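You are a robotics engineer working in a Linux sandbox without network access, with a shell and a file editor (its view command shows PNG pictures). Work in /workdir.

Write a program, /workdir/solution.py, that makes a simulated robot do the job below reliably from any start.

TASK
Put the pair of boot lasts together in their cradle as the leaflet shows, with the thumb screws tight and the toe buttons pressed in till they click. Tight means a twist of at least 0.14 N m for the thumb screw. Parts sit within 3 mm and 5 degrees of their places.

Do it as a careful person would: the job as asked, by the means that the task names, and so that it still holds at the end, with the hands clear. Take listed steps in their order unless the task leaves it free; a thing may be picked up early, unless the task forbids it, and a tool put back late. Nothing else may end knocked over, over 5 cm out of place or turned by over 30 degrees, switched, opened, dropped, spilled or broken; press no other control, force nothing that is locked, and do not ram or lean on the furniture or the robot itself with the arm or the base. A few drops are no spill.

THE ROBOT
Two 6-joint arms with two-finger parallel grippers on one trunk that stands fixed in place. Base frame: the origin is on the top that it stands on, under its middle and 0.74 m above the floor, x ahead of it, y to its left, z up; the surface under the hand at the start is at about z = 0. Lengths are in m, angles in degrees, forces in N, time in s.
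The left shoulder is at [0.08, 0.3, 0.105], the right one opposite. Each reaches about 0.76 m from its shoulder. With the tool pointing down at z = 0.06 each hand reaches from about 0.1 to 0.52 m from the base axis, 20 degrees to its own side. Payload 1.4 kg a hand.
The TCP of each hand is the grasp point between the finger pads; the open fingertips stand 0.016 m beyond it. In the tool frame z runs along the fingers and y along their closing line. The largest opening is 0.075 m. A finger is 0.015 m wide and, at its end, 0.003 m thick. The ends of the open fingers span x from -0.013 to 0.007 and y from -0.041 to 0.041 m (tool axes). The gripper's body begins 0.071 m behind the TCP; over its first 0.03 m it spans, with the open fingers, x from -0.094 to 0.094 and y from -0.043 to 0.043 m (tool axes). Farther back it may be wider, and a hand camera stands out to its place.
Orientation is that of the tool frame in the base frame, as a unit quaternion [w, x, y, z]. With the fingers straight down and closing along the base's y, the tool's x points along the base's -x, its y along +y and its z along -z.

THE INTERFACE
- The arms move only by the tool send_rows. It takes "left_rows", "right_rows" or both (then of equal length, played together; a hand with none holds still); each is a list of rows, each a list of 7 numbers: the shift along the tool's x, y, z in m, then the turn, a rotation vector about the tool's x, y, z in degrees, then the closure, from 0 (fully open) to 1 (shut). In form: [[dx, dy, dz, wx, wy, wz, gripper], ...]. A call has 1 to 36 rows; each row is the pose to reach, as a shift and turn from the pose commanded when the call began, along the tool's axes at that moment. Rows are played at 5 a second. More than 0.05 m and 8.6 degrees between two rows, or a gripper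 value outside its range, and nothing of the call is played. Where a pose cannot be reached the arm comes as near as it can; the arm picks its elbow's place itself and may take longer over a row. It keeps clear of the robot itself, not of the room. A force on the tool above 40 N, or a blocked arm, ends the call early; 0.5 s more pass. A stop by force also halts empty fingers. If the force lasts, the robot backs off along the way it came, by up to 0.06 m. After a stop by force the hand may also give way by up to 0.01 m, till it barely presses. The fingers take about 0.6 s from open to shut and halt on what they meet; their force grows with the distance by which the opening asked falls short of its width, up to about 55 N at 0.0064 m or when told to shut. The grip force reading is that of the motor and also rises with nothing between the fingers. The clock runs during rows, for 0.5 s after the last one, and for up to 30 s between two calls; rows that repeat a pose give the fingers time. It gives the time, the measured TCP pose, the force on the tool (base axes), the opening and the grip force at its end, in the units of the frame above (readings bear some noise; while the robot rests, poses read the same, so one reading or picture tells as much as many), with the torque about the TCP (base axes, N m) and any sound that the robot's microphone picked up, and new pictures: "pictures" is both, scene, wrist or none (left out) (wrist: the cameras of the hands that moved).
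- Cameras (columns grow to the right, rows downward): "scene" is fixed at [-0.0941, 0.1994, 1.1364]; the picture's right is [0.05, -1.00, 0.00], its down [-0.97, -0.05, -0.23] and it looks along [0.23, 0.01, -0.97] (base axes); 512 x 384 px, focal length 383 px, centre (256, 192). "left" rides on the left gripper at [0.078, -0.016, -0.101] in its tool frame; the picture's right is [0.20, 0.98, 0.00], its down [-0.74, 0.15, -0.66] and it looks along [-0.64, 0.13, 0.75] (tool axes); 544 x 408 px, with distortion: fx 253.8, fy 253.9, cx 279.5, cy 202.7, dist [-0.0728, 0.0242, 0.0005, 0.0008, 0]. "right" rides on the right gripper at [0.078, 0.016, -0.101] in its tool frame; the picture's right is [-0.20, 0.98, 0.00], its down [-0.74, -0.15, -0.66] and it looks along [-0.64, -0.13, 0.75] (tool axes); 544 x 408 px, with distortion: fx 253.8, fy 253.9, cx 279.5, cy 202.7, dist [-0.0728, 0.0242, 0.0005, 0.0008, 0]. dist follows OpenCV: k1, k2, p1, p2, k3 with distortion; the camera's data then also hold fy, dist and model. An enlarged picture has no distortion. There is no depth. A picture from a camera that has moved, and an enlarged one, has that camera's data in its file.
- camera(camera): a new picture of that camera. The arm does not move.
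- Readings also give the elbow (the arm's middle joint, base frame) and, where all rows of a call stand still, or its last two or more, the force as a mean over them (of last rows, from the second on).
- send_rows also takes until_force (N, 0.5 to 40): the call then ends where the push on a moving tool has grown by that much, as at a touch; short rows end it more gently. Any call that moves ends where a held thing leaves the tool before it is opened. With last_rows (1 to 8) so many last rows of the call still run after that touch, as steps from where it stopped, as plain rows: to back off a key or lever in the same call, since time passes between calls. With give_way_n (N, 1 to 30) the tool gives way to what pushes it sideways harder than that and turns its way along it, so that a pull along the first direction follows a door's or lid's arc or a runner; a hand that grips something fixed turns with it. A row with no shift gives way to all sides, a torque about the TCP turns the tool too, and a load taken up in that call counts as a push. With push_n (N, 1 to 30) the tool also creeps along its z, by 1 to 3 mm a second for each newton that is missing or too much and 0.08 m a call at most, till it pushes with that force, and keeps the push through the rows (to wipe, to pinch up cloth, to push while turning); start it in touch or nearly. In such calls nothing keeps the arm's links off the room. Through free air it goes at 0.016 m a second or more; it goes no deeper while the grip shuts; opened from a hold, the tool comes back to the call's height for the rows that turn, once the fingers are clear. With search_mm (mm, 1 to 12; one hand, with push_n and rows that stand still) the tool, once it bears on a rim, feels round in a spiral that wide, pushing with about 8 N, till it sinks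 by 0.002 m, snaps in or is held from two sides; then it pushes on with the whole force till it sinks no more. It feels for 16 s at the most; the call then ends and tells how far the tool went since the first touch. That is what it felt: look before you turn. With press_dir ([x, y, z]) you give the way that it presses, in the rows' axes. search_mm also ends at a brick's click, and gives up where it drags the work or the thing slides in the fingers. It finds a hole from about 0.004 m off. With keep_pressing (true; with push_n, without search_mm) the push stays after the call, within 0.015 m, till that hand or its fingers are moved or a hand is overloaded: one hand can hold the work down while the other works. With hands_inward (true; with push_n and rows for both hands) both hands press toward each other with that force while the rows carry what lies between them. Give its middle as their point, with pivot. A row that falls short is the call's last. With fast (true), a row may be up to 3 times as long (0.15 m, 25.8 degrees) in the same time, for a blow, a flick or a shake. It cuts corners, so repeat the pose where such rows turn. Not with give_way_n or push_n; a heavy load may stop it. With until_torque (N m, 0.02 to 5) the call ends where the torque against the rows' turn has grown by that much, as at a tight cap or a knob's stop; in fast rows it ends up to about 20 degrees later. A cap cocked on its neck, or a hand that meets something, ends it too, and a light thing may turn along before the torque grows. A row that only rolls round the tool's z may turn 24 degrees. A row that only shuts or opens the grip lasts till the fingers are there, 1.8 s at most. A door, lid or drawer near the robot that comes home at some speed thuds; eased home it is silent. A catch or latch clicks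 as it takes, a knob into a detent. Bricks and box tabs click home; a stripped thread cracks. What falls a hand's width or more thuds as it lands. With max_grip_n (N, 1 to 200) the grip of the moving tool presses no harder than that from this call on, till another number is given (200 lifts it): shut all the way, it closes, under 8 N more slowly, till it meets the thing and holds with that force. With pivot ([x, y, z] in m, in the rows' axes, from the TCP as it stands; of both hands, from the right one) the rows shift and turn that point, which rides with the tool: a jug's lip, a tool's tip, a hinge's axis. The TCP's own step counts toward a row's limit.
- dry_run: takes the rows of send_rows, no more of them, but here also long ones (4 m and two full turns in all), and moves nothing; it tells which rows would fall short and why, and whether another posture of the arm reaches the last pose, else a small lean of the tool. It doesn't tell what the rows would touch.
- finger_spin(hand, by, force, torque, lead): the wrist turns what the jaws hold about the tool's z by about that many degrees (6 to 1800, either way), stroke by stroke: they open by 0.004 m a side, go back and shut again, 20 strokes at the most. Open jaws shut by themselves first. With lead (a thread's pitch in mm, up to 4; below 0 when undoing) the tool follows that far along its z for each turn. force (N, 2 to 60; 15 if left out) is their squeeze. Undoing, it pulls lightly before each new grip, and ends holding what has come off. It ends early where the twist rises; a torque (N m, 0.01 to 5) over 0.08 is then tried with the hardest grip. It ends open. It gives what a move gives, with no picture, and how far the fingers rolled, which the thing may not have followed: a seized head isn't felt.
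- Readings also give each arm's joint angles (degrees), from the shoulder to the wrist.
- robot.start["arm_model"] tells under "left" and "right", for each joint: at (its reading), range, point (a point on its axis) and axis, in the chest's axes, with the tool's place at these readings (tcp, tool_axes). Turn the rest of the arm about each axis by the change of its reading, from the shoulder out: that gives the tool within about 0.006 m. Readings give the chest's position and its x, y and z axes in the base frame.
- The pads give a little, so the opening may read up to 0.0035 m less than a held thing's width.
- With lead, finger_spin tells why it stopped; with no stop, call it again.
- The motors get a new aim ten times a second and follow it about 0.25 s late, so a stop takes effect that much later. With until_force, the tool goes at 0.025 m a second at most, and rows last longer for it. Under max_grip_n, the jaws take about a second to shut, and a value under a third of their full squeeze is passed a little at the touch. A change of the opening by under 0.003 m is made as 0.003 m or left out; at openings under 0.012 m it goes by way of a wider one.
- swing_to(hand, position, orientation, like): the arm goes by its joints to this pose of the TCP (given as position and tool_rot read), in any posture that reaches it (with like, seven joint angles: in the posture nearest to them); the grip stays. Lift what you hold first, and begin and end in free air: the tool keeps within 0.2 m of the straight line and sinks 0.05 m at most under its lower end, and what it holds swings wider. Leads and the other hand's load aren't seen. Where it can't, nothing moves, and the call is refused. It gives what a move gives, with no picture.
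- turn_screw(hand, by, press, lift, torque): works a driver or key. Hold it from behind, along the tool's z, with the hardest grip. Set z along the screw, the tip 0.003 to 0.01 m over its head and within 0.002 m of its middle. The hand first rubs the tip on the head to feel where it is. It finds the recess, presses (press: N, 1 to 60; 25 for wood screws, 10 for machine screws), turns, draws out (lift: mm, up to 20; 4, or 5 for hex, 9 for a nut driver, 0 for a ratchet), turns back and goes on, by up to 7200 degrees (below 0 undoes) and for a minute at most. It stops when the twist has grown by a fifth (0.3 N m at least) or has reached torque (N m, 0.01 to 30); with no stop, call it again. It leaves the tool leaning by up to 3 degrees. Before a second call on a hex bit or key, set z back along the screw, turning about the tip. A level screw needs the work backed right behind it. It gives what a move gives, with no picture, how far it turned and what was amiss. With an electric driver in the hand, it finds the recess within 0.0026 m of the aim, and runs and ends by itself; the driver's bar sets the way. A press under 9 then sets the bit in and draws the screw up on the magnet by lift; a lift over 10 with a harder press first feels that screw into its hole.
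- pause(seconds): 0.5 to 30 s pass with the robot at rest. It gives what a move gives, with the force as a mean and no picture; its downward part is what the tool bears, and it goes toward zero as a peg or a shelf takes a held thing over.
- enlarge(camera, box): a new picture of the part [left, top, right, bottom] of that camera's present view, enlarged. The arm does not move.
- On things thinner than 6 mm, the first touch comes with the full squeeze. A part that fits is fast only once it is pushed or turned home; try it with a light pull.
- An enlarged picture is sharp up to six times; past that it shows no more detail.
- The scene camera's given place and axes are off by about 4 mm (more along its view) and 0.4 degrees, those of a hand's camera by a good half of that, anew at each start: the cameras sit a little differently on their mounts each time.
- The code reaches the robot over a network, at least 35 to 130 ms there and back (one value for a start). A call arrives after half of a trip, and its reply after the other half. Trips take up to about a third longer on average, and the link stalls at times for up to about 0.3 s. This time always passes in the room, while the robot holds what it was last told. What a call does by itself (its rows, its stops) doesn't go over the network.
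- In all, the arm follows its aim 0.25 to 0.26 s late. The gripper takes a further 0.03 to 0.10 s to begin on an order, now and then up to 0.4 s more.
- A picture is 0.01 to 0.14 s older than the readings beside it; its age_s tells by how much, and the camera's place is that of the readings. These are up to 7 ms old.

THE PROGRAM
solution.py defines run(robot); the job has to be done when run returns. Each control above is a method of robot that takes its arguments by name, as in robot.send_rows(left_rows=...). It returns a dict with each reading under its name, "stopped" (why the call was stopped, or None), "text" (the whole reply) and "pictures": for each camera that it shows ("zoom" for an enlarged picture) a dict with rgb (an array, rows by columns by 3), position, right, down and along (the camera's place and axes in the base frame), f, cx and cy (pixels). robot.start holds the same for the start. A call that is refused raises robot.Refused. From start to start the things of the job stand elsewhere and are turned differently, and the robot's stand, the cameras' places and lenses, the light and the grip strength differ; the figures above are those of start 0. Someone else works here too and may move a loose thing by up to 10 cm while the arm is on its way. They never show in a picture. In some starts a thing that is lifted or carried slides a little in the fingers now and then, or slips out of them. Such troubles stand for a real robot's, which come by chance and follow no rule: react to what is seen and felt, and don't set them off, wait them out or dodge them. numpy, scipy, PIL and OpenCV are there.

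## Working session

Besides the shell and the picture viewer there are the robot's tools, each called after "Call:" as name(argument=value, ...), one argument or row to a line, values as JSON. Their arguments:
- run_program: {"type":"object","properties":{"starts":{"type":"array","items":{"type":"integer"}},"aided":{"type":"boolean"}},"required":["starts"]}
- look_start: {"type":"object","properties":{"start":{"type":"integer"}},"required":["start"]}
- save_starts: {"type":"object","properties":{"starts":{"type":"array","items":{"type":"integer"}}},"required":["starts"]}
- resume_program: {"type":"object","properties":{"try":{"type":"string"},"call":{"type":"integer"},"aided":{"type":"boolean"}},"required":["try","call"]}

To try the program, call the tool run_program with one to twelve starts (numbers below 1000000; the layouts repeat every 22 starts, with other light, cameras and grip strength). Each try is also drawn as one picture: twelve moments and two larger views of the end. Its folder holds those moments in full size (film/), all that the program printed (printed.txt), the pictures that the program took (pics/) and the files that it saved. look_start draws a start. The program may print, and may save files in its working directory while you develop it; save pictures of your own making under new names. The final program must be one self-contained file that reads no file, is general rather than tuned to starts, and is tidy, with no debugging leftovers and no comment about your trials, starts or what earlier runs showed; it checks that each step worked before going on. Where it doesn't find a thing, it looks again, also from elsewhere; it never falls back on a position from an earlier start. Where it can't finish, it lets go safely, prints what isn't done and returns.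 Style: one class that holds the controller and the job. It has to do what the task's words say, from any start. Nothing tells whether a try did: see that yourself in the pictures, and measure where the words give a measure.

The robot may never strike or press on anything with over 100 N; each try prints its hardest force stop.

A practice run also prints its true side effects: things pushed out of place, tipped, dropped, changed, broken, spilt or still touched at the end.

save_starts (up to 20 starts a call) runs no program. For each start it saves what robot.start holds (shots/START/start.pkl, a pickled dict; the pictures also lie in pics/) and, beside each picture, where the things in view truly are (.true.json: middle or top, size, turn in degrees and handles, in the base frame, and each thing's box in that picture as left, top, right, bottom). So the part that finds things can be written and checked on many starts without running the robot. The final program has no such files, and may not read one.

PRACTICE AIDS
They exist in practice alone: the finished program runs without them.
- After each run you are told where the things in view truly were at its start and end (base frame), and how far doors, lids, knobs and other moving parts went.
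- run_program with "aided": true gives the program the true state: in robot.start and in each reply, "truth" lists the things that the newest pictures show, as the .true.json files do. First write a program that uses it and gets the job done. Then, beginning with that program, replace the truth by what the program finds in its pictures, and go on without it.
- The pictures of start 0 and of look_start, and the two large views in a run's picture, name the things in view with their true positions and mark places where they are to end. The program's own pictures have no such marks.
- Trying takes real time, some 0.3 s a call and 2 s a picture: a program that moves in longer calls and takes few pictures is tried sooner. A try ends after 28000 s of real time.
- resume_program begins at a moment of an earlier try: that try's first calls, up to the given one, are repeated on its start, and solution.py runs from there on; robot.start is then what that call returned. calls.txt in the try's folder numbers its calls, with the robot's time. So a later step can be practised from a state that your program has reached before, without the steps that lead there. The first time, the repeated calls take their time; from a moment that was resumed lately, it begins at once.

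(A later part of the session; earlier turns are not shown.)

```bash
cd /workdir; cat src/f_search.py
```

```text
    # ------------------------------------------------------------------------------- looking

    def photograph(self, source):
        """A new picture; it also tells more of how the table's colour looks to this camera."""
        view = self.view_of(source, self.robot.camera(camera=source.name)['pictures'][source.name])
        places = CELLS[8:68:2, 20:158:2].reshape(-1, 3)
        places = places[(seen_at(view, view.open, places) > 0) & (self.support(places) == 0)]
        if len(places) > 50 and len(source.samples) < 12:
            samples = sample(shades(view), project(view, apply(inverse(view.camera), places))[None])[0]
            source.samples.append(samples[(norm(samples[:, :2] - [0.06, -0.18]) < 0.16) & (samples[:, 2] > 4)])
            samples = np.concatenate(source.samples + [source.table[None]])
            source.table = np.median(samples, 0)
            for width in (0.06, 0.04, 0.03):
                source.table = np.exp(-(norm((samples - source.table)[:, :2]) / width) ** 2) @ np.c_[
                    samples, np.ones(len(samples))]
                source.table = source.table[:3] / source.table[3]
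        return view

    def zoom(self, view, points):
        """An enlarged picture round these points of the room, or None if it would show no more than the view."""
        pixels = project(view, apply(inverse(view.camera), points))
        pixels = pixels[in_picture(view, pixels, 0)]
        if len(pixels) == 0:
            return None
        low, high = pixels.min(0), pixels.max(0)
        half = view.size / 2 * max(1 / 5, np.max((high - low + 24) / view.size))
        if half[0] > 0.4 * view.size[0]:
            return None
        middle = np.clip((low + high) / 2, half, view.size - half)
        box = np.r_[np.ceil(middle - half), np.floor(middle + half)].astype(int).tolist()
        reply = self.robot.enlarge(camera=view.source.name, box=box)
        return self.view_of(view.source, reply['pictures']['zoom'])

    def showing(self, view, thing, place):
        """Shares of a thing's telling surface that show its own colour and the ground's; zeros if it is hidden."""
        points = thing.shape.points
        if thing.kind in ('screw', 'thimble'):
            points = points[points[:, 2] > (-5 if thing.kind == 'screw' else 3.5) * MM]
        points = apply(place, points[::1 + len(points) // 250])
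        shown = in_picture(view, project(view, points)) & ~hidden(points, self.blockers(view, thing, place))
        if shown.mean() < (0.1 if thing.kind not in PROFILES else 0.3):
            return 0, 0
        points = apply(view.camera, points[shown])
        return seen_at(view, tint(view, thing.colour), points).mean(), seen_at(view, ground(view), points).mean()

    def convincing(self, view, thing, fit):
        if fit is None or fit.share < 0.4 or fit.matched.sum() < 14:
            return False
        own, bare = self.showing(view, thing, fit.place)
        return bare < 0.5 if thing.kind == 'thimble' else own > 0.5 or thing.kind == 'cradle'

    def track(self, view, things):
        """Follow things in a view, the largest first, and give up those that have left their place."""
        seen = []
        for thing in sorted(things, key=lambda thing: -len(thing.shape.points)):
            fit = self.measure(view, thing)
            if self.convincing(view, thing, fit):
                self.absorb(view, thing, fit)
                seen.append(thing.name)
            elif fit and thing.kind != 'cradle' and thing.holder is None and self.aim_doubt(view) < 1:
                if self.showing(view, thing, self.expect(view, thing)[0])[1] > 0.7:
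                    self.lose(thing)
        return seen

    def observe(self, source):
        """Take a picture, follow what is known in it and seek what is not."""
        view = self.photograph(source)
        view.seen = self.track(view, self.known())
        source.sightings += bool(view.seen)
        self.views = self.views[-20:] + [view]
        self.unmapped.append(view)
        if self.cradle.pose is None:
            self.seek_cradle(view)
        elif source is not self.scene:
            self.seek_blocks()
            self.seek_small_parts(view)
            self.tick_off(view)
        self.map_room()
        return view

    # ------------------------------------------------------------------------------- the map of the table

    def support(self, places):
        """Height of the table or the cradle under these places."""
        if self.cradle.pose is None:
            return np.zeros(places.shape[:-1])
        return cradle_heights(apply(inverse(self.cradle.pose), places))

    def map_room(self):
        """Room is clear where a well-aimed picture shows the ground through it, and where known things lie."""
        aimed = [self.cradle.pose is not None and self.aim_doubt(view) < 0.9 for view in self.unmapped]
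        for view in [view for view, good in zip(self.unmapped, aimed) if good]:
            fixed = view.source is self.scene
            plate = silhouette(view, apply(inverse(view.camera) @ self.cradle.pose, self.cradle.shape.triangles))
            bare = cv2.medianBlur(np.maximum(tint(view, 'table'), ground(view) & cv2.dilate(plate, np.ones((7, 7)))), 3)
            bare = cv2.erode(bare & view.open, np.ones((7, 7) if fixed else (3, 3)))
            points = layers(ROOM_LEVELS)
            self.clear |= (seen_at(view, bare, points) > 0.5) & (fixed | (norm(points - view.camera[:3, 3]) < 0.65))
            slope = np.linspace(0.03, 0.09, 7)[:, None, None] * [1, 0, LEAFLET_SLOPE] + CELLS[0] * [0, 1, 0]
            self.no_leaflet |= seen_at(view, bare, slope + [self.far + 0.015, 0, 0]).mean(0) > 0.55
        self.unmapped = [view for view, good in zip(self.unmapped, aimed) if not good][-8:]
        for thing in self.known():
            if thing.holder is None:
                self.clear |= footprint(apply(thing.pose, thing.shape.points))
        rows = np.flatnonzero(self.clear[0].sum(0) >= 8)
        self.wall = max(self.wall, CELLS[0, rows.max(initial=0), 1] + CELL / 2)
        self.clutter = None

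    def leaflet_columns(self):
        return cv2.morphologyEx(np.uint8(~self.no_leaflet), cv2.MORPH_OPEN, np.ones((19, 1)))[:, 0] > 0

    def clutter_points(self):
        """Points on what may stand about besides the parts: small things, the sloping leaflets, the back wall."""
        if self.clutter is None:
            filled = np.logical_and.accumulate(~self.clear)
            inner = np.stack([cv2.erode(layer.astype(np.uint8), np.ones((3, 3))) > 0 for layer in filled])
            inner &= np.r_[filled[1:], filled[:1] & False]
            slopes = grid(np.arange(0, 0.2, 0.008), CELLS[0, self.leaflet_columns(), 1])
            self.clutter = np.r_[layers(ROOM_LEVELS + 4 * MM)[filled & ~inner],
                                 np.c_[slopes + [self.far, 0], slopes[:, 0] * LEAFLET_SLOPE],
                                 grid([self.far + 0.28], CELLS[0, ::3, 1], np.arange(0, 0.5, 0.024))]
        return self.clutter

    # ------------------------------------------------------------------------------- finding things

    def seek_cradle(self, view):
        """The cradle is the large brown rectangle before the robot."""
        points = layers([PLATE_TOP * MM])
        evidence = seen_at(view, tint(view, 'brown') & view.open, points)
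        evidence -= seen_at(view, tint(view, 'table') & view.open, points)
        evidence *= (points[..., 0] > -0.03) & (points[..., 0] < 0.6)
        places = grid(np.arange(-0.176, 0.18, CELL), np.arange(-0.144, 0.15, CELL), [0])
        inside = np.all(np.abs(places[:, :2]) < PLATE * MM, 1)
        score, place = next(best_matches(np.float32(evidence), np.where(inside, 1, -0.4) / inside.sum(), places,
                                         range(-24, 25, 3)))[0]
        if score < 0.3:
            return
        doubt = self.aim_doubt(view)
        self.put(self.cradle, place, (10 + 5 * doubt, 10 + 5 * doubt, 0.3), (0.05, 0.05, 3 + doubt))
        if self.track(view, [self.cradle]) or view.source is self.scene:
            self.far = apply(self.cradle.pose, self.cradle.shape.sparse)[:, 0].max()
        else:
            self.cradle.pose = None

    def missing(self, kinds):
        return [part for part in self.parts if part.pose is None and part.kind in kinds]

    def seek_blocks(self):
        """Match the missing blocks to the room that looks green from every side, and check them by their edges."""
        views = [view for view in self.views if self.missing(BLOCKS) and view.source is not self.scene
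                 and self.aim_doubt(view) < 1.5]
        if not views:
            return
        points = layers(BLOCK_LEVELS)
        green, other = np.zeros((2, *points.shape[:-1]), np.float32)
        for view in views:
            covered = [apply(inverse(view.camera) @ self.world_pose(part), part.shape.triangles)
                       for part in self.known() if part.kind in BLOCKS]
            usable = view.open & ~silhouette(view, np.concatenate(covered + [np.zeros((0, 3, 3))]))
            weight = ramp(norm(points - view.camera[:3, 3]), 0.8, 0.3)
            green += weight * seen_at(view, tint(view, 'green') & usable, points)
            other += weight * seen_at(view, (ground(view) | tint(view, 'pale')) & usable, points)
        evidence = (green - 2 * other) / (green + 2 * other + 0.2)
        for part in self.known():
            if part.kind in BLOCKS and part.holder is None:
                evidence[:, footprint(apply(part.pose, part.shape.points))] = -0.5
        for kind, pair in ((kind, self.pair(kind)) for kind in BLOCKS if self.missing([kind])):
            for matches in best_matches(evidence, *block_template(self.missing([kind])[0].shape), range(0, 360, 10)):
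                matches = [place for score, place in matches if score > max(0.4, 0.75 * matches[0][0])]
                if matches and self.check_block(pair, matches, views):
                    return self.seek_blocks()

    def pair(self, kind):
        return [part for part in self.parts if part.kind == kind]

    def check_block(self, pair, matches, views):
        """Fit both mirror forms at the best matches, in the views that show most; keep the one that convinces."""
        tried, outcomes = [], []
        for place in matches:
            if len(tried) == 5 or any(norm(rotation_vector(inverse(place) @ old)) < 25 * DEGREE for old in tried):
                continue
            tried.append(place)
            points = apply(place, 0.85 * pair[0].shape.sparse)
            shown = np.array([seen_at(view, tint(view, 'green') & view.open, points).mean() for view in views])
            merit = ramp(shown, 0.45, 0.85) / [norm(view.camera[:3, 3] - place[:3, 3]) for view in views]
            best = [views[i] for i in np.argsort(-merit)[:2] if merit[i] > max(1, 0.6 * merit.max())]
            for part in pair if any(view is late for view in best for late in views[-2:]) else []:
                fits = [self.try_at(view, part, place, (5, 5, 0.3), (0.2, 0.2, 7)) for view in best]
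                shares = [fit.share if self.convincing(view, part, fit) else 0 for view, fit in zip(best, fits)]
                if max(shares) > 0:
                    chosen = int(np.argmax(shares))
                    outcomes.append((np.mean(shares), part, best[chosen], fits[chosen]))
        outcomes.sort(key=lambda outcome: -outcome[0])
        if not outcomes:
            return False
        self.log(pair[0].kind, [(o[1].name[0], round(float(o[0]), 2)) for o in outcomes])
        share, part, view, fit = outcomes[0]
        if share < 0.55 or part.holder or part.seated or any(
                rival is not part and other > share - 0.12 for other, rival, *_ in outcomes):
            return False
        if part.pose is not None:
            part.pose = None
            return False
        self.put(part, level(view.camera @ fit.place, 0), (10, 10, 0.2), (0.1, 0.1, 5))
        self.absorb(view, part, fit)
        return True

    def seek_small_parts(self, view):
        """Enlarge each patch that may be a missing small part, and try the part there in each way it can rest."""
        for colour in sorted({part.colour for part in self.missing(PROFILES) if self.aim_doubt(view) < 1.5}):
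            wanted = [part for part in self.missing(PROFILES) if part.colour == colour]
            clue, size = CLUES[wanted[0].kind]
            _, _, stats, middles = cv2.connectedComponentsWithStats(np.uint8(tint(view, clue or colour) > 128))
            for pixel, area in zip(middles[1:], stats[1:, 4]):
                spot = at_height(view, pixel, (RESTS[wanted[0].kind][0][1] + 3) * MM)
                distance = norm(spot - view.camera[:3, 3])
                if not (0.3 < area * (distance / MM / view.focal) ** 2 / size < 3.3 and distance < 0.55
                        and self.promising(view, wanted[0], spot)):
                    continue
                close = self.zoom(view, spot + grid(*[[-1, 1]] * 2, [0]) * 1.1 * norm(wanted[0].shape.points).max())
                if not self.check_small_part(close or view, wanted[0], spot):
                    self.dismissed.append((colour, spot, distance))
                elif wanted.pop(0) and not wanted:
                    break

    def promising(self, view, part, spot):
        """Whether a patch is worth a closer look: its surroundings fit, and it is neither known nor dismissed."""
        core, rim, around = (spot + circle(0, 0, 0, radius) * MM for radius in (2, 8, 16 + 5 * (part.kind == 'screw')))
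        if seen_at(view, view.open, around).mean() < 0.85 or seen_at(view, ground(view), around).mean() < 0.25:
            return False
        if part.kind == 'thimble':
            dark, bright = (seen_at(view, view.rgb[..., 1], ring) for ring in (core, rim))
            if np.percentile(dark, 85) > 0.6 * np.percentile(bright, 15) or seen_at(
                    view, tint(view, 'green'), rim).mean() > 0.4:
                return False
        distance = norm(spot - view.camera[:3, 3])
        return not any(other.colour == part.colour and norm(self.world_pose(other)[:2, 3] - spot[:2]) < 0.02
                       for other in self.known()) and sum(
            1 if distance < 0.75 * far else 1.5 for colour, old, far in self.dismissed
            if colour == part.colour and norm(old - spot) < 0.015) < 3

    def resting(self, part, view, pixel):
        """Poses in which a small part may rest with its telling patch on a pixel."""
        for tilt, height in RESTS[part.kind]:
            spot = at_height(view, pixel, height * MM)
            spot = at_height(view, pixel, height * MM + self.support(spot[None])[0])
            for yaw in range(0, 360, 24) if 0 < tilt < 180 else [0]:
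                place = shift(*spot) @ turn(Z, yaw) @ turn(Y, tilt)
                if part.kind == 'screw' and 0 < tilt < 180:
                    head, tip = self.support(apply(place, np.array([[0, 0, 0], [0, 0, -0.055]])))
                    place = place @ turn(Y, (tip - head) / 0.055 / DEGREE)
                yield place @ shift(0, 0, PATCH_SHIFTS[part.kind] * MM)

    def check_small_part(self, view, part, spot):
        pixel, fits = project(view, apply(inverse(view.camera), spot[None]))[0], []
        places = list(self.resting(part, view, pixel))
        tried = [self.try_at(view, part, place, (1, 1, 2.5), (2, 2, 9)) for place in places]
        for fit in tried:
            if self.convincing(view, part, fit):
                proof = fit.matched[fit.points[:, 2] > 3.5 * MM if part.kind == 'thimble' else fit.points[:, 2] < -7 * MM]
                if len(proof) == 0 or proof.mean() > (0.55 if part.kind == 'thimble' else 0.35):
                    fits.append(fit)
        fit = max(fits, key=lambda fit: (fit.matched - 0.3).sum(), default=None)
        self.log(part.name, spot, fit and round(fit.share, 2), len(fits))
        if fit is None or fit.share < 0.48:
            return False
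        place = places[[other is fit for other in tried].index(True)]
        even = np.ptp(self.support(apply(place, part.shape.points))) == 0 and place[2, 3] < 0.055
        self.put(part, place, (15, 15, 0.5 if even else 3), (1, 1, 30) if even else (6, 6, 30))
        self.absorb(view, part, fit)
        return True

    def log(self, *items):
        pass

    # ------------------------------------------------------------------------------- where to look from

    def lookouts(self, arm, room, around=None):
        """Random free postures of an arm with closed fingers; near a place in the room if one is given."""
        q = self.random.uniform([-150, -35, 25, 15, 40, -110], [150, 60, 150, 84, 140, 110], (20000, 6))
        q = q[self.within_limits(arm, q) > 3]
        tools = self.tool(arm, q)
        cameras = tools @ self.mount(arm)
        keep = (cameras[:, 2, 2] < -0.35) & (tools[:, 2, 3] > room.floor + 0.04) & (tools[:, 1, 3] < self.wall)
        if around is not None:
            seen = apply(inverse(cameras), around[None])[:, 0]
            keep &= (seen[:, 2] > 0.7 * norm(seen)) & (seen[:, 1] < 0)
            keep &= norm(seen) <= np.sort(norm(seen[keep]))[:900].max(initial=0)
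        q = q[keep][:1500]
        return q[self.gaps(arm, q, room, self.carried(arm, 0.0)).min(1) > 0.025][:500]

    def sight(self, arm, postures, points):
        """Pixels to the millimetre at which each posture's camera would show each point; 0 where it would not."""
        cameras = self.tool(arm, postures) @ self.mount(arm)
        seen = apply(inverse(cameras), points).astype(np.float32)
        depth = np.maximum(seen[..., 2], 0.02)
        across, down = seen[..., 0] / depth, seen[..., 1] / depth
        shown = (np.abs(across) < 0.9) & (down > -0.68) & (down < np.minimum(0.35, 1.2 * np.abs(across) - 0.3))
        spheres = [(0.06, 0.3 * side, z, 0.045) for side in (1, -1) for z in (0.03, 0.1)]
        spheres += [(-0.27 * z, 0, z, 0.045) for z in (0.03, 0.1, 0.17)]
        spheres += [(*centre, radius) for thing in self.known() if thing.kind in BLOCKS and thing.holder is None
                    for centre, radius in zip(apply(thing.pose, BULK[thing.kind][:, :3]), BULK[thing.kind][:, 3])]
        spheres = np.array(spheres)
        spheres = spheres[np.max(norm(spheres[:, None, :3] - points), 1) > 1.3 * spheres[:, 3]]
        own, radii = self.arm_spheres(arm, postures, np.zeros((0, 4)))
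        centres = apply(inverse(cameras), np.concatenate([np.tile(spheres[:, :3], (len(own), 1, 1)), own[:, :3]], 1))
        distance, rays = norm(seen), unit(seen)
        for centre, radius in zip(np.moveaxis(centres.astype(np.float32), 1, 0), np.r_[spheres[:, 3], radii]):
            along = (rays @ centre[..., None])[..., 0]
            shown &= (along < 0) | (along > distance) | (np.sum(centre ** 2, -1)[:, None] - along ** 2 > radius ** 2)
        steepness = np.clip((cameras[:, None, 2, 3] - points[:, 2]) / distance, 0, 1)
        return shown * 0.254 / distance * np.sqrt(steepness)

    def tick_off(self, view):
        """Places need less searching once a picture has shown them, above all if it showed them bare."""
        shown = ramp(self.sight(view.source, self.true_posture(view.source)[None], PLACES)[0], 0.25, 0.7)
        bare = seen_at(view, cv2.erode(ground(view) & view.open, np.ones((9, 9))), PLACES)
        self.unsearched *= 1 - shown * (0.4 + 0.55 * bare) * (self.aim_doubt(view) < 1.5)

    def scan(self, arm, places, needs, count, enough=lambda: False, around=None):
        """Look at places from up to so many sides, each time from where most of the present needs are met."""
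        used = []
        while len(used) < count and not enough():
            self.set_opening(arm, 0.0)
            room = self.room(arm, floor=SAFE_HEIGHT if self.missing(BLOCKS) else 0.05)
            postures, weights = self.lookouts(arm, room, around), needs()
            wanted = np.flatnonzero(weights > 0.3 * np.quantile(weights, 0.97) * self.random.random(len(weights)))
            if len(wanted) == 0 or len(postures) == 0:
                return
            wanted = self.random.permutation(wanted)[:500]
            gains = ramp(self.sight(arm, postures, places[wanted]), 0.25, 0.75) @ weights[wanted]
            cameras = self.tool(arm, postures) @ self.mount(arm)
            for camera in used:
                gains *= ramp(norm(cameras[:, :3, 3] - camera[:3, 3]) + 0.2 * norm(cameras[:, :3, 2] - camera[:3, 2]),
                              0.04, 0.2)
            order = np.argsort(-gains / (1.5 + np.abs(postures - arm.q) @ JOINT_LEVERS))[:4]
            if gains[order[0]] < 0.03 * weights[wanted].sum() or not any(
                    self.travel(arm, postures[i], room) for i in order):
                return
            used.append(self.observe(arm).camera)

    def employ(self, arm):
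        """Get an arm ready to work: the other one is parked, and this one has seen enough to know how it stands."""
        self.park(self.other(arm))
        self.busy = arm
        marks = np.concatenate([apply(thing.pose, thing.shape.sparse[::4]) for thing in self.known()
                                if thing.holder is None])
        self.scan(arm, marks, lambda: np.ones(len(marks)), 5, lambda: arm.sightings >= 2)

    def find_cradle(self):
        self.observe(self.scene)
        ahead = (np.abs(PLACES[:, :2] - [0.3, 0]) < [0.15, 0.5]).all(1)
        for arm in self.arms:
            self.scan(arm, PLACES, lambda: 1.0 * ahead, 8, lambda: self.cradle.pose is not None)
            self.park(arm)
        return self.cradle.pose is not None

    def search(self, likely, enough, rounds=3):
        """Search the table with either arm till enough is found; likely weighs the places."""
        def needs():
            taken = footprint(np.concatenate([apply(thing.pose, thing.shape.points) for thing in self.known()
                                              if thing.kind in BLOCKS] + [CELLS[0, :1]]))
            taken[CELLS[:, 0, 0] > self.far + 0.02] |= self.leaflet_columns() & self.no_leaflet.any()
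            return self.unsearched * likely * ~taken[cells_under(PLACES)] * (PLACES[:, 1] < self.wall + 0.06)

        for _ in range(rounds):
            for arm in sorted(self.arms, key=lambda arm: -arm.side * (likely @ PLACES[:, 1])):
                if enough():
                    return
                self.employ(arm)
                self.scan(arm, PLACES, needs, 12, enough)
            if not enough():
                self.unsearched, likely = np.sqrt(self.unsearched) + 0.1, likely + 0.05
```

```bash
cd /workdir; cat src/g_plan.py src/h_handle.py src/i_job.py
```

```text
    # ------------------------------------------------------------------------------- planning

    def last_frame(self, kind, side):
        """The frame of a last as its seated block of that kind has it, or else as the cradle has it."""
        for part in self.pair(kind):
            if part.side == side and part.seated:
                return part.pose @ shift(*np.negative(ORIGINS[kind]) * MM)
        return self.cradle.pose @ shift(*np.r_[HEEL_IN_CRADLE, POCKET_FLOOR] * [MM, -side * MM, MM]) @ turn(Z, 180)

    def seat(self, part):
        """Where a part belongs, given how the parts before it lie."""
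        handling = HANDLING[part.kind]
        place, mark = (apply(self.last_frame(kind, part.side), np.array([[along * MM, 0, 0]]))[0]
                       for kind, along in (handling.by, handling.toward))
        heading = turn(Z, np.degrees(np.arctan2(place[1] - mark[1], place[0] - mark[0])))
        return shift(*place) @ heading @ shift(*np.subtract(ORIGINS[part.kind], (handling.by[1], 0, 0)) * MM)

    def stance_costs(self, arm, room, tools, handling, exact, rise):
        """How awkward it is to have the tool at each pose, back from it and above it; infinite if it can't be.

        Up to the exact height the tool has to keep its direction; farther off it may lean.
        """
        flat = tools.reshape(-1, 4, 4)
        spheres = hand_spheres(arm.side, handling.opening * MM)
        levers = np.r_[norm(spheres[:, :3] - [0, 0, 0.012]), [0.3] * sum(map(len, ARM_SPHERES.values()))]
        spare, slack = np.where(flat[:, 2, 2] < -0.2, 99.0, -99), np.ones(len(flat))
        for up, back in dict.fromkeys([(0, 0), (exact, 0), (rise, 0), (0, handling.back)]):
            live = np.flatnonzero((spare > 3) & (slack > 0))
            there = shift(0, 0, up * MM) @ flat[live] @ shift(0, 0, -back * MM)
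            postures = self.postures(arm, self.leaned(arm, there) if up > exact or back else there)
            spare[live] = np.minimum(spare[live], self.within_limits(arm, postures))
            live, postures = live[spare[live] > 3], postures[spare[live] > 3]
            gaps = self.gaps(arm, postures, room, spheres) - 0.5 * MM - 0.035 * levers
            slack[live] = np.minimum(slack[live], gaps.min(1))
        costs = 1.5 * np.exp(-abs(slack) / 0.003) + 2 * np.exp(-abs(spare - 3) / 5) + 0.6 * (1 + flat[:, 2, 2])
        return np.where((spare > 3) & (slack > 0), costs, np.inf).reshape(tools.shape[:-2])

    def table_costs(self, arm, room, part, poses, grasps):
        """The cost of taking or leaving a part in each pose with each grasp."""
        return self.stance_costs(arm, room, poses[..., None, :, :] @ grasps, HANDLING[part.kind], 0, LIFT)

    def seating_costs(self, arm, room, part, grasps):
        """The cost of seating a part in each of its attitudes with each grasp."""
        handling, (attitudes, dislikes) = HANDLING[part.kind], attitudes_of(part)
        low = handling.stages[-1][2] + 2.5
        tools = (self.seat(part) @ shift(0, 0, low * MM) @ attitudes)[:, None] @ grasps
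        costs = self.stance_costs(arm, room, tools, handling, *(handling.approach[i][2] - low for i in (-1, 0)))
        return costs + dislikes[:, None] + blindness(part, grasps)

    def spare_places(self, part):
        """Poses in which a part may be set down on clear table, and how cramped each is."""
        free = self.clear[0] & ~footprint(self.standing_points(part))
        free = cv2.distanceTransform(free.astype(np.uint8), cv2.DIST_L2, 3) * CELL
        spots = PLACES[(free[cells_under(PLACES)] > 0.03) & (PLACES[:, 0] < 0.5)]
        tilt = RESTS[part.kind][0][0] if part.kind in RESTS else 0
        yaws = turn(Z, [0] if part.kind == 'thimble' else np.arange(0, 360, 15))
        places = (pose(position=spots + [0, 0, HANDLING[part.kind].height * MM])[:, None] @ yaws).reshape(-1, 4, 4)
        places = self.random.permutation(places)[:8000] @ turn(Y, tilt)
        margins = free[cells_under(apply(places, part.shape.sparse))].min(1)
        chosen = np.flatnonzero(margins > 0.015)[:120 if part.kind == 'thimble' else 1200]
        return places[chosen], 2 * np.exp((0.015 - margins[chosen]) / 0.02) + norm(
            places[chosen, :2, 3] - self.world_pose(part)[:2, 3])

    def plan(self, part, aside=False):
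        """The next move of a part: an arm, a grasp, and a place to set it down, or none if it goes to its seat.

        A part that no grasp can take straight to its seat is set down where one can. Gives None if it can't be had.
        """
        room, options, moves = self.room(without=part), [], []
        spins = spins_of(part, part.pose[None], 15)[0]
        for arm in self.arms:
            picks = self.table_costs(arm, room, part, spins, part.grasps)
            extra = part.dislikes + 0.7 * (arm is not self.busy)
            option = Record(arm=arm, pick=picks.min(0) + extra, extra=extra,
                            seat=self.seating_costs(arm, room, part, part.grasps).min(0),
                            grasps=inverse(part.pose) @ spins[picks.argmin(0)] @ part.grasps)
            best = np.argmin(option.pick + option.seat)
            options.append(option)
            if not aside:
                moves.append(Record(cost=(option.pick + option.seat)[best], arm=arm, grasp=option.grasps[best], place=None))
        if min([move.cost for move in moves], default=np.inf) > 6:
            moves += self.detours(part, room, options)
        move = min(moves, key=lambda move: move.cost, default=None)
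        return move if move and np.isfinite(move.cost) else None

    def detours(self, part, room, options):
        """For each arm the best move that sets a part down, counting in the move that will then seat it."""
        places, cramped = self.spare_places(part)
        if len(places) == 0:
            return []
        spins = spins_of(part, places, 15 if part.kind == 'thimble' else 180)

        def through(arm, costs):
            cheapest = np.argsort(costs)[:14]
            cheapest = cheapest[np.isfinite(costs[cheapest])]
            table = np.full((len(places), len(costs)), np.inf)
            table[:, cheapest] = self.table_costs(arm, room, part, spins, part.grasps[cheapest]).min(1)
            return table + costs

        onward = np.min([through(option.arm, option.seat + option.extra).min(1) for option in options], 0)
        moves = []
        for option in options:
            costs = through(option.arm, option.pick) + (1 + cramped + np.minimum(onward, 30))[:, None]
            place, grasp = np.unravel_index(costs.argmin(), costs.shape)
            moves.append(Record(cost=costs.min(), arm=option.arm, grasp=option.grasps[grasp], place=places[place]))
        return moves

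    # ------------------------------------------------------------------------------- handling

    def inspect(self, arm, part, others=(), marks=np.zeros((0, 3))):
        """Measure a part closely, together with other things and marks near it; false if it doesn't show."""
        view = self.observe(arm)
        if part.pose is None:
            return False
        if part.name not in view.seen:
            fit = self.measure(view, part, *((3, 7) if part.holder else (7, 7)))
            if self.convincing(view, part, fit) and fit.share > 0.5:
                self.loosen(part, 5, 7)
                self.absorb(view, part, fit)
                view.seen.append(part.name)
        close = part.kind in PROFILES and self.zoom(view, np.r_[apply(self.world_pose(part), part.shape.sparse), marks])
        return part.name in view.seen + (self.track(close, [part, *others]) if close else []) and part.pose is not None

    def miss(self, arm, goal, points):
        """How far points given in the tool frame are from where the goal puts them; height counts for less."""
        return norm((apply(self.tool(arm), points) - apply(goal, points)) * [1, 1, 0.6]).max()

    def settle(self, arm, goal, points, tolerance, tries=3):
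        """Steer to a pose, and again till the readings tell that the points have got there."""
        for _ in range(tries):
            if self.miss(arm, goal, points) > tolerance and not self.steer(arm, goal):
                return False
        return True

    def reach(self, arm, goal):
        """Travel to a tool pose, leaning the tool where the arm needs that."""
        posture_there = self.postures(arm, self.leaned(arm, goal[None])[0])
        return self.within_limits(arm, posture_there) > 0 and self.travel(arm, posture_there)

    def withdraw(self, arm, back=0.0, up=0.0):
        """Move the tool back along its fingers or straight up by so many millimetres."""
        goal = shift(0, 0, up * MM) @ self.tool(arm) @ shift(0, 0, -back * MM)
        return self.steer(arm, self.leaned(arm, goal[None]), 0.07, 0.4)

    def lose(self, part):
        """Give up what was known of a part's place, and have the table round it searched anew."""
        if part.holder:
            part.holder.held = None
        part.pose, part.holder, part.seated, part.done, self.views = None, None, False, False, []

    def approach(self, arm, part, grasp, opening, back):
        """Bring the fingers by sight to a grasp on a part; false if the part isn't where it was thought."""
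        thought = part.pose
        self.set_opening(arm, min(arm.opening, opening * MM))
        if not self.reach(arm, part.pose @ grasp @ shift(0, 0, -back * MM)):
            return False
        self.set_opening(arm, opening * MM)
        if not part.seated:
            self.loosen(part, (1.5, 1.5, 0.2), (0.1, 0.1, 2))
        if not self.inspect(arm, part):
            if not part.seated:
                self.lose(part)
            return False
        if norm(apply(part.pose, part.shape.sparse) - apply(thought, part.shape.sparse)).max() > 0.01:
            return False
        if self.steer(arm, self.leaned(arm, (part.pose @ grasp @ shift(0, 0, -0.02))[None])):
            self.inspect(arm, part)
            if part.pose is not None and self.settle(arm, part.pose @ grasp, np.array([[0, 0, 0.014]]),
                                                     (1.5 if part.kind in BLOCKS else 0.9) * MM):
                return True
        self.withdraw(arm, back)
        return False

    def pick(self, arm, part, grasp):
        """Take a part and lift it; false if the fingers didn't get it."""
        handling = HANDLING[part.kind]
        if not self.approach(arm, part, grasp, handling.opening, handling.back):
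            return False
        held = inverse(self.tool(arm)) @ part.pose
        self.set_opening(arm, 0.0)
        self.log('closed', part.name, arm.opening, to_twist(grasp @ held))
        if arm.opening < (0.003 if part.kind in BLOCKS else 0.7 * handling.width * MM):
            self.set_opening(arm, handling.opening * MM)
            self.withdraw(arm, handling.back)
            self.lose(part)
            return False
        middle = apply(inverse(grasp), np.zeros((1, 3)))[0] if part.kind in PROFILES else None
        if middle is not None:
            held = shift(0, -held[1, 3], 0) @ held
        self.put(part, held, (1.2, 0.4, 1.2) if part.kind in PROFILES else 2, (1.5, 3, 1.5) if part.kind in PROFILES else 2.5, arm)
        arm.held, part.seated = part, False
        self.withdraw(arm, up=LIFT)
        return self.still_held(arm)

    def still_held(self, arm):
        """Whether the fingers still feel the part that they took; if not, it has to be found again."""
        if arm.held and arm.opening < 0.003:
            self.lose(arm.held)
        return arm.held is not None

    def let_go(self, arm):
        """Open the fingers round the held part, draw them back and look at it; false if it doesn't show."""
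        part, handling = arm.held, HANDLING[arm.held.kind]
        place = self.world_pose(part)
        self.steer(arm, self.tool(arm), learn=0)
        self.set_opening(arm, handling.opening * MM)
        arm.held = None
        self.put(part, place, 1.5, 2)
        self.withdraw(arm, handling.back)

    def set_down(self, arm, part, places):
        """Leave the held part on the table, at whichever of these places the arm can best do that."""
        poses = spins_of(part, places, 15).reshape(-1, 4, 4)
        costs = self.table_costs(arm, self.room(arm), part, poses, inverse(part.pose)[None])[:, 0]
        place = poses[costs.argmin()]
        if not np.isfinite(costs.min()) or not self.reach(arm, shift(0, 0, LIFT * MM) @ place @ inverse(part.pose)):
            return False
        self.loosen(part, 0.7, 1.5)
        self.inspect(arm, part)
        for height in (7, 0.5):
            if self.still_held(arm):
                self.steer(arm, shift(0, 0, height * MM) @ place @ inverse(part.pose), learn=0.6 * (height > 1))
        if self.still_held(arm):
            self.let_go(arm)
            level_place = shift(*part.pose[:2, 3], place[2, 3]) @ pose(place[:3, :3])
            self.put(part, level_place, (2, 2, 0.3), (0.2, 0.2, 3) if part.kind in BLOCKS else (1, 1, 8))
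            if not self.inspect(arm, part):
                self.lose(part)
        return True

    def insert(self, arm, part):
        """Carry the held part to its seat, aim it by sight and lower it in; false if it is still in the hand."""
        handling = HANDLING[part.kind]
        costs = self.seating_costs(arm, self.room(arm), part, inverse(part.pose)[None])[:, 0]
        attitude = attitudes_of(part)[0][costs.argmin()]

        def goal(offset):
            return self.seat(part) @ shift(*np.multiply(offset, MM)) @ attitude @ inverse(part.pose)

        if not np.isfinite(costs.min()) or not self.reach(arm, goal(handling.approach[0])):
            return False
        below = [thing for thing in self.known() if thing.seated and thing.side == part.side or thing is self.cradle]
        for attempt in range(5):
            self.loosen(part, 0.5, 1)
            for offset in handling.approach[1:] * (attempt == 0) + handling.approach[-1:] * 2:
                marks = apply(self.seat(part), circle(0, 0, part.shape.points[:, 2].min() / MM + handling.depth, 14) * MM)
                seen = self.inspect(arm, part, below, marks) if self.still_held(arm) else False
                if not self.still_held(arm):
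                    return True
                points = apply(part.pose, part.shape.sparse[part.shape.sparse[:, 2] < part.shape.sparse[:, 2].min() + 0.005])
                self.log('aim', part.name, seen, round(self.miss(arm, goal(offset), points) / MM, 1))
                self.settle(arm, goal(offset), points, 0.7 * MM)
            if self.lower(arm, part, goal):
                self.let_go(arm)
                return True
            self.steer(arm, goal(handling.approach[-1]), learn=0)
        return False

    def lower(self, arm, part, goal):
        """Lower the held part stage by stage; false where it stays above a stage."""
        for offset in HANDLING[part.kind].stages:
            self.steer(arm, goal(offset), 0.025, 0)
            if not self.still_held(arm):
                return False
            short = (self.tool(arm)[2, 3] - goal(offset)[2, 3]) / MM + min(offset[2], 0)
            self.log('stage', offset, to_twist(inverse(self.seat(part)) @ self.world_pose(part)) / np.r_[[MM] * 3, [DEGREE] * 3])
            if short > 2.5:
                return False
        return True

    def check_seated(self, arm, part):
        """Look whether a part that was let go lies in its seat."""
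        seat = self.seat(part)
        if part.kind in PROFILES:
            lift = HANDLING[part.kind].proud
            self.put(part, seat @ shift(0, 0, lift * MM), (0.7, 0.7, 3), 2)
        seen = self.inspect(arm, part)
        if not seen:
            self.lose(part)
            return False
        off = inverse(self.seat(part)) @ part.pose
        tilt = np.degrees(np.arccos(min(1, off[2, 2])))
        self.log('seated?', part.name, to_twist(off) / np.r_[[MM] * 3, [DEGREE] * 3])
        part.seated = norm(off[:2, 3]) < 3 * MM and off[2, 3] < (2 + 2 * HANDLING[part.kind].proud) * MM and tilt < (
            2 if part.kind in BLOCKS else 12)
        if part.seated and part.kind in BLOCKS:
            self.put(part, level(part.pose, seat[2, 3]), (0.7, 0.7, 0.2), (0.15, 0.15, 0.7))
        return part.seated

    # ------------------------------------------------------------------------------- the job

    def find(self, part, near):
        """Search for a missing part, first round a place."""
        distances = norm(PLACES[:, :2] - near[:2])
        self.unsearched = np.maximum(self.unsearched, ramp(distances, 0.2, 0.12))
        self.dismissed = []
        self.search(0.02 + ramp(distances, 0.2, 0.1), lambda: part.pose is not None)
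        return part.pose is not None

    def advance(self, part, aside=False):
        """Make one move with a part: to its seat if that can be done, else to a better place on the table."""
        move = self.plan(part, aside)
        if move and (move.arm is not self.busy or move.arm.sightings < 2):
            self.employ(move.arm)
            move = self.plan(part, aside) if part.pose is not None else None
        self.log('move', part.name, move and (move.arm.name, round(move.cost, 1), move.place is None))
        if move is None:
            return
        arm = move.arm
        self.employ(arm)
        if not self.pick(arm, part, move.grasp):
            return
        self.inspect(arm, part)
        self.log('in hand', to_twist(move.grasp @ part.pose) / np.r_[[MM] * 3, [DEGREE] * 3])
        if move.place is None and self.insert(arm, part):
            if part.pose is not None:
                self.check_seated(arm, part)
        elif move.place is None or not self.set_down(arm, part, move.place[None]):
            self.set_down(arm, part, self.spare_places(part)[0][:300])

    def in_the_way(self, part):
        local = apply(inverse(self.cradle.pose) @ part.pose, part.shape.points)
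        return part.kind in PROFILES and not part.seated and np.all(np.abs(local[:, :2]) < PLATE * MM + 0.012, 1).any()

    def bring(self, part, there, aside=False):
        """Move a part till it is there, finding it again whenever it is lost."""
        near = self.cradle.pose[:3, 3]
        for _ in range(7):
            if part.pose is None and not self.find(part, near):
                return False
            if there():
                return True
            near = part.pose[:3, 3]
            self.advance(part, aside)
            if part.holder:
                return False
        return part.pose is not None and there()

    def begin(self):
        for arm in self.arms:
            self.wake(arm)
        if not self.find_cradle():
            return False
        self.search(ramp(np.abs(PLACES[:, 1] - self.cradle.pose[1, 3]), 0.65, 0.45), lambda: not self.missing(COLOURS), 1)
        return True
```

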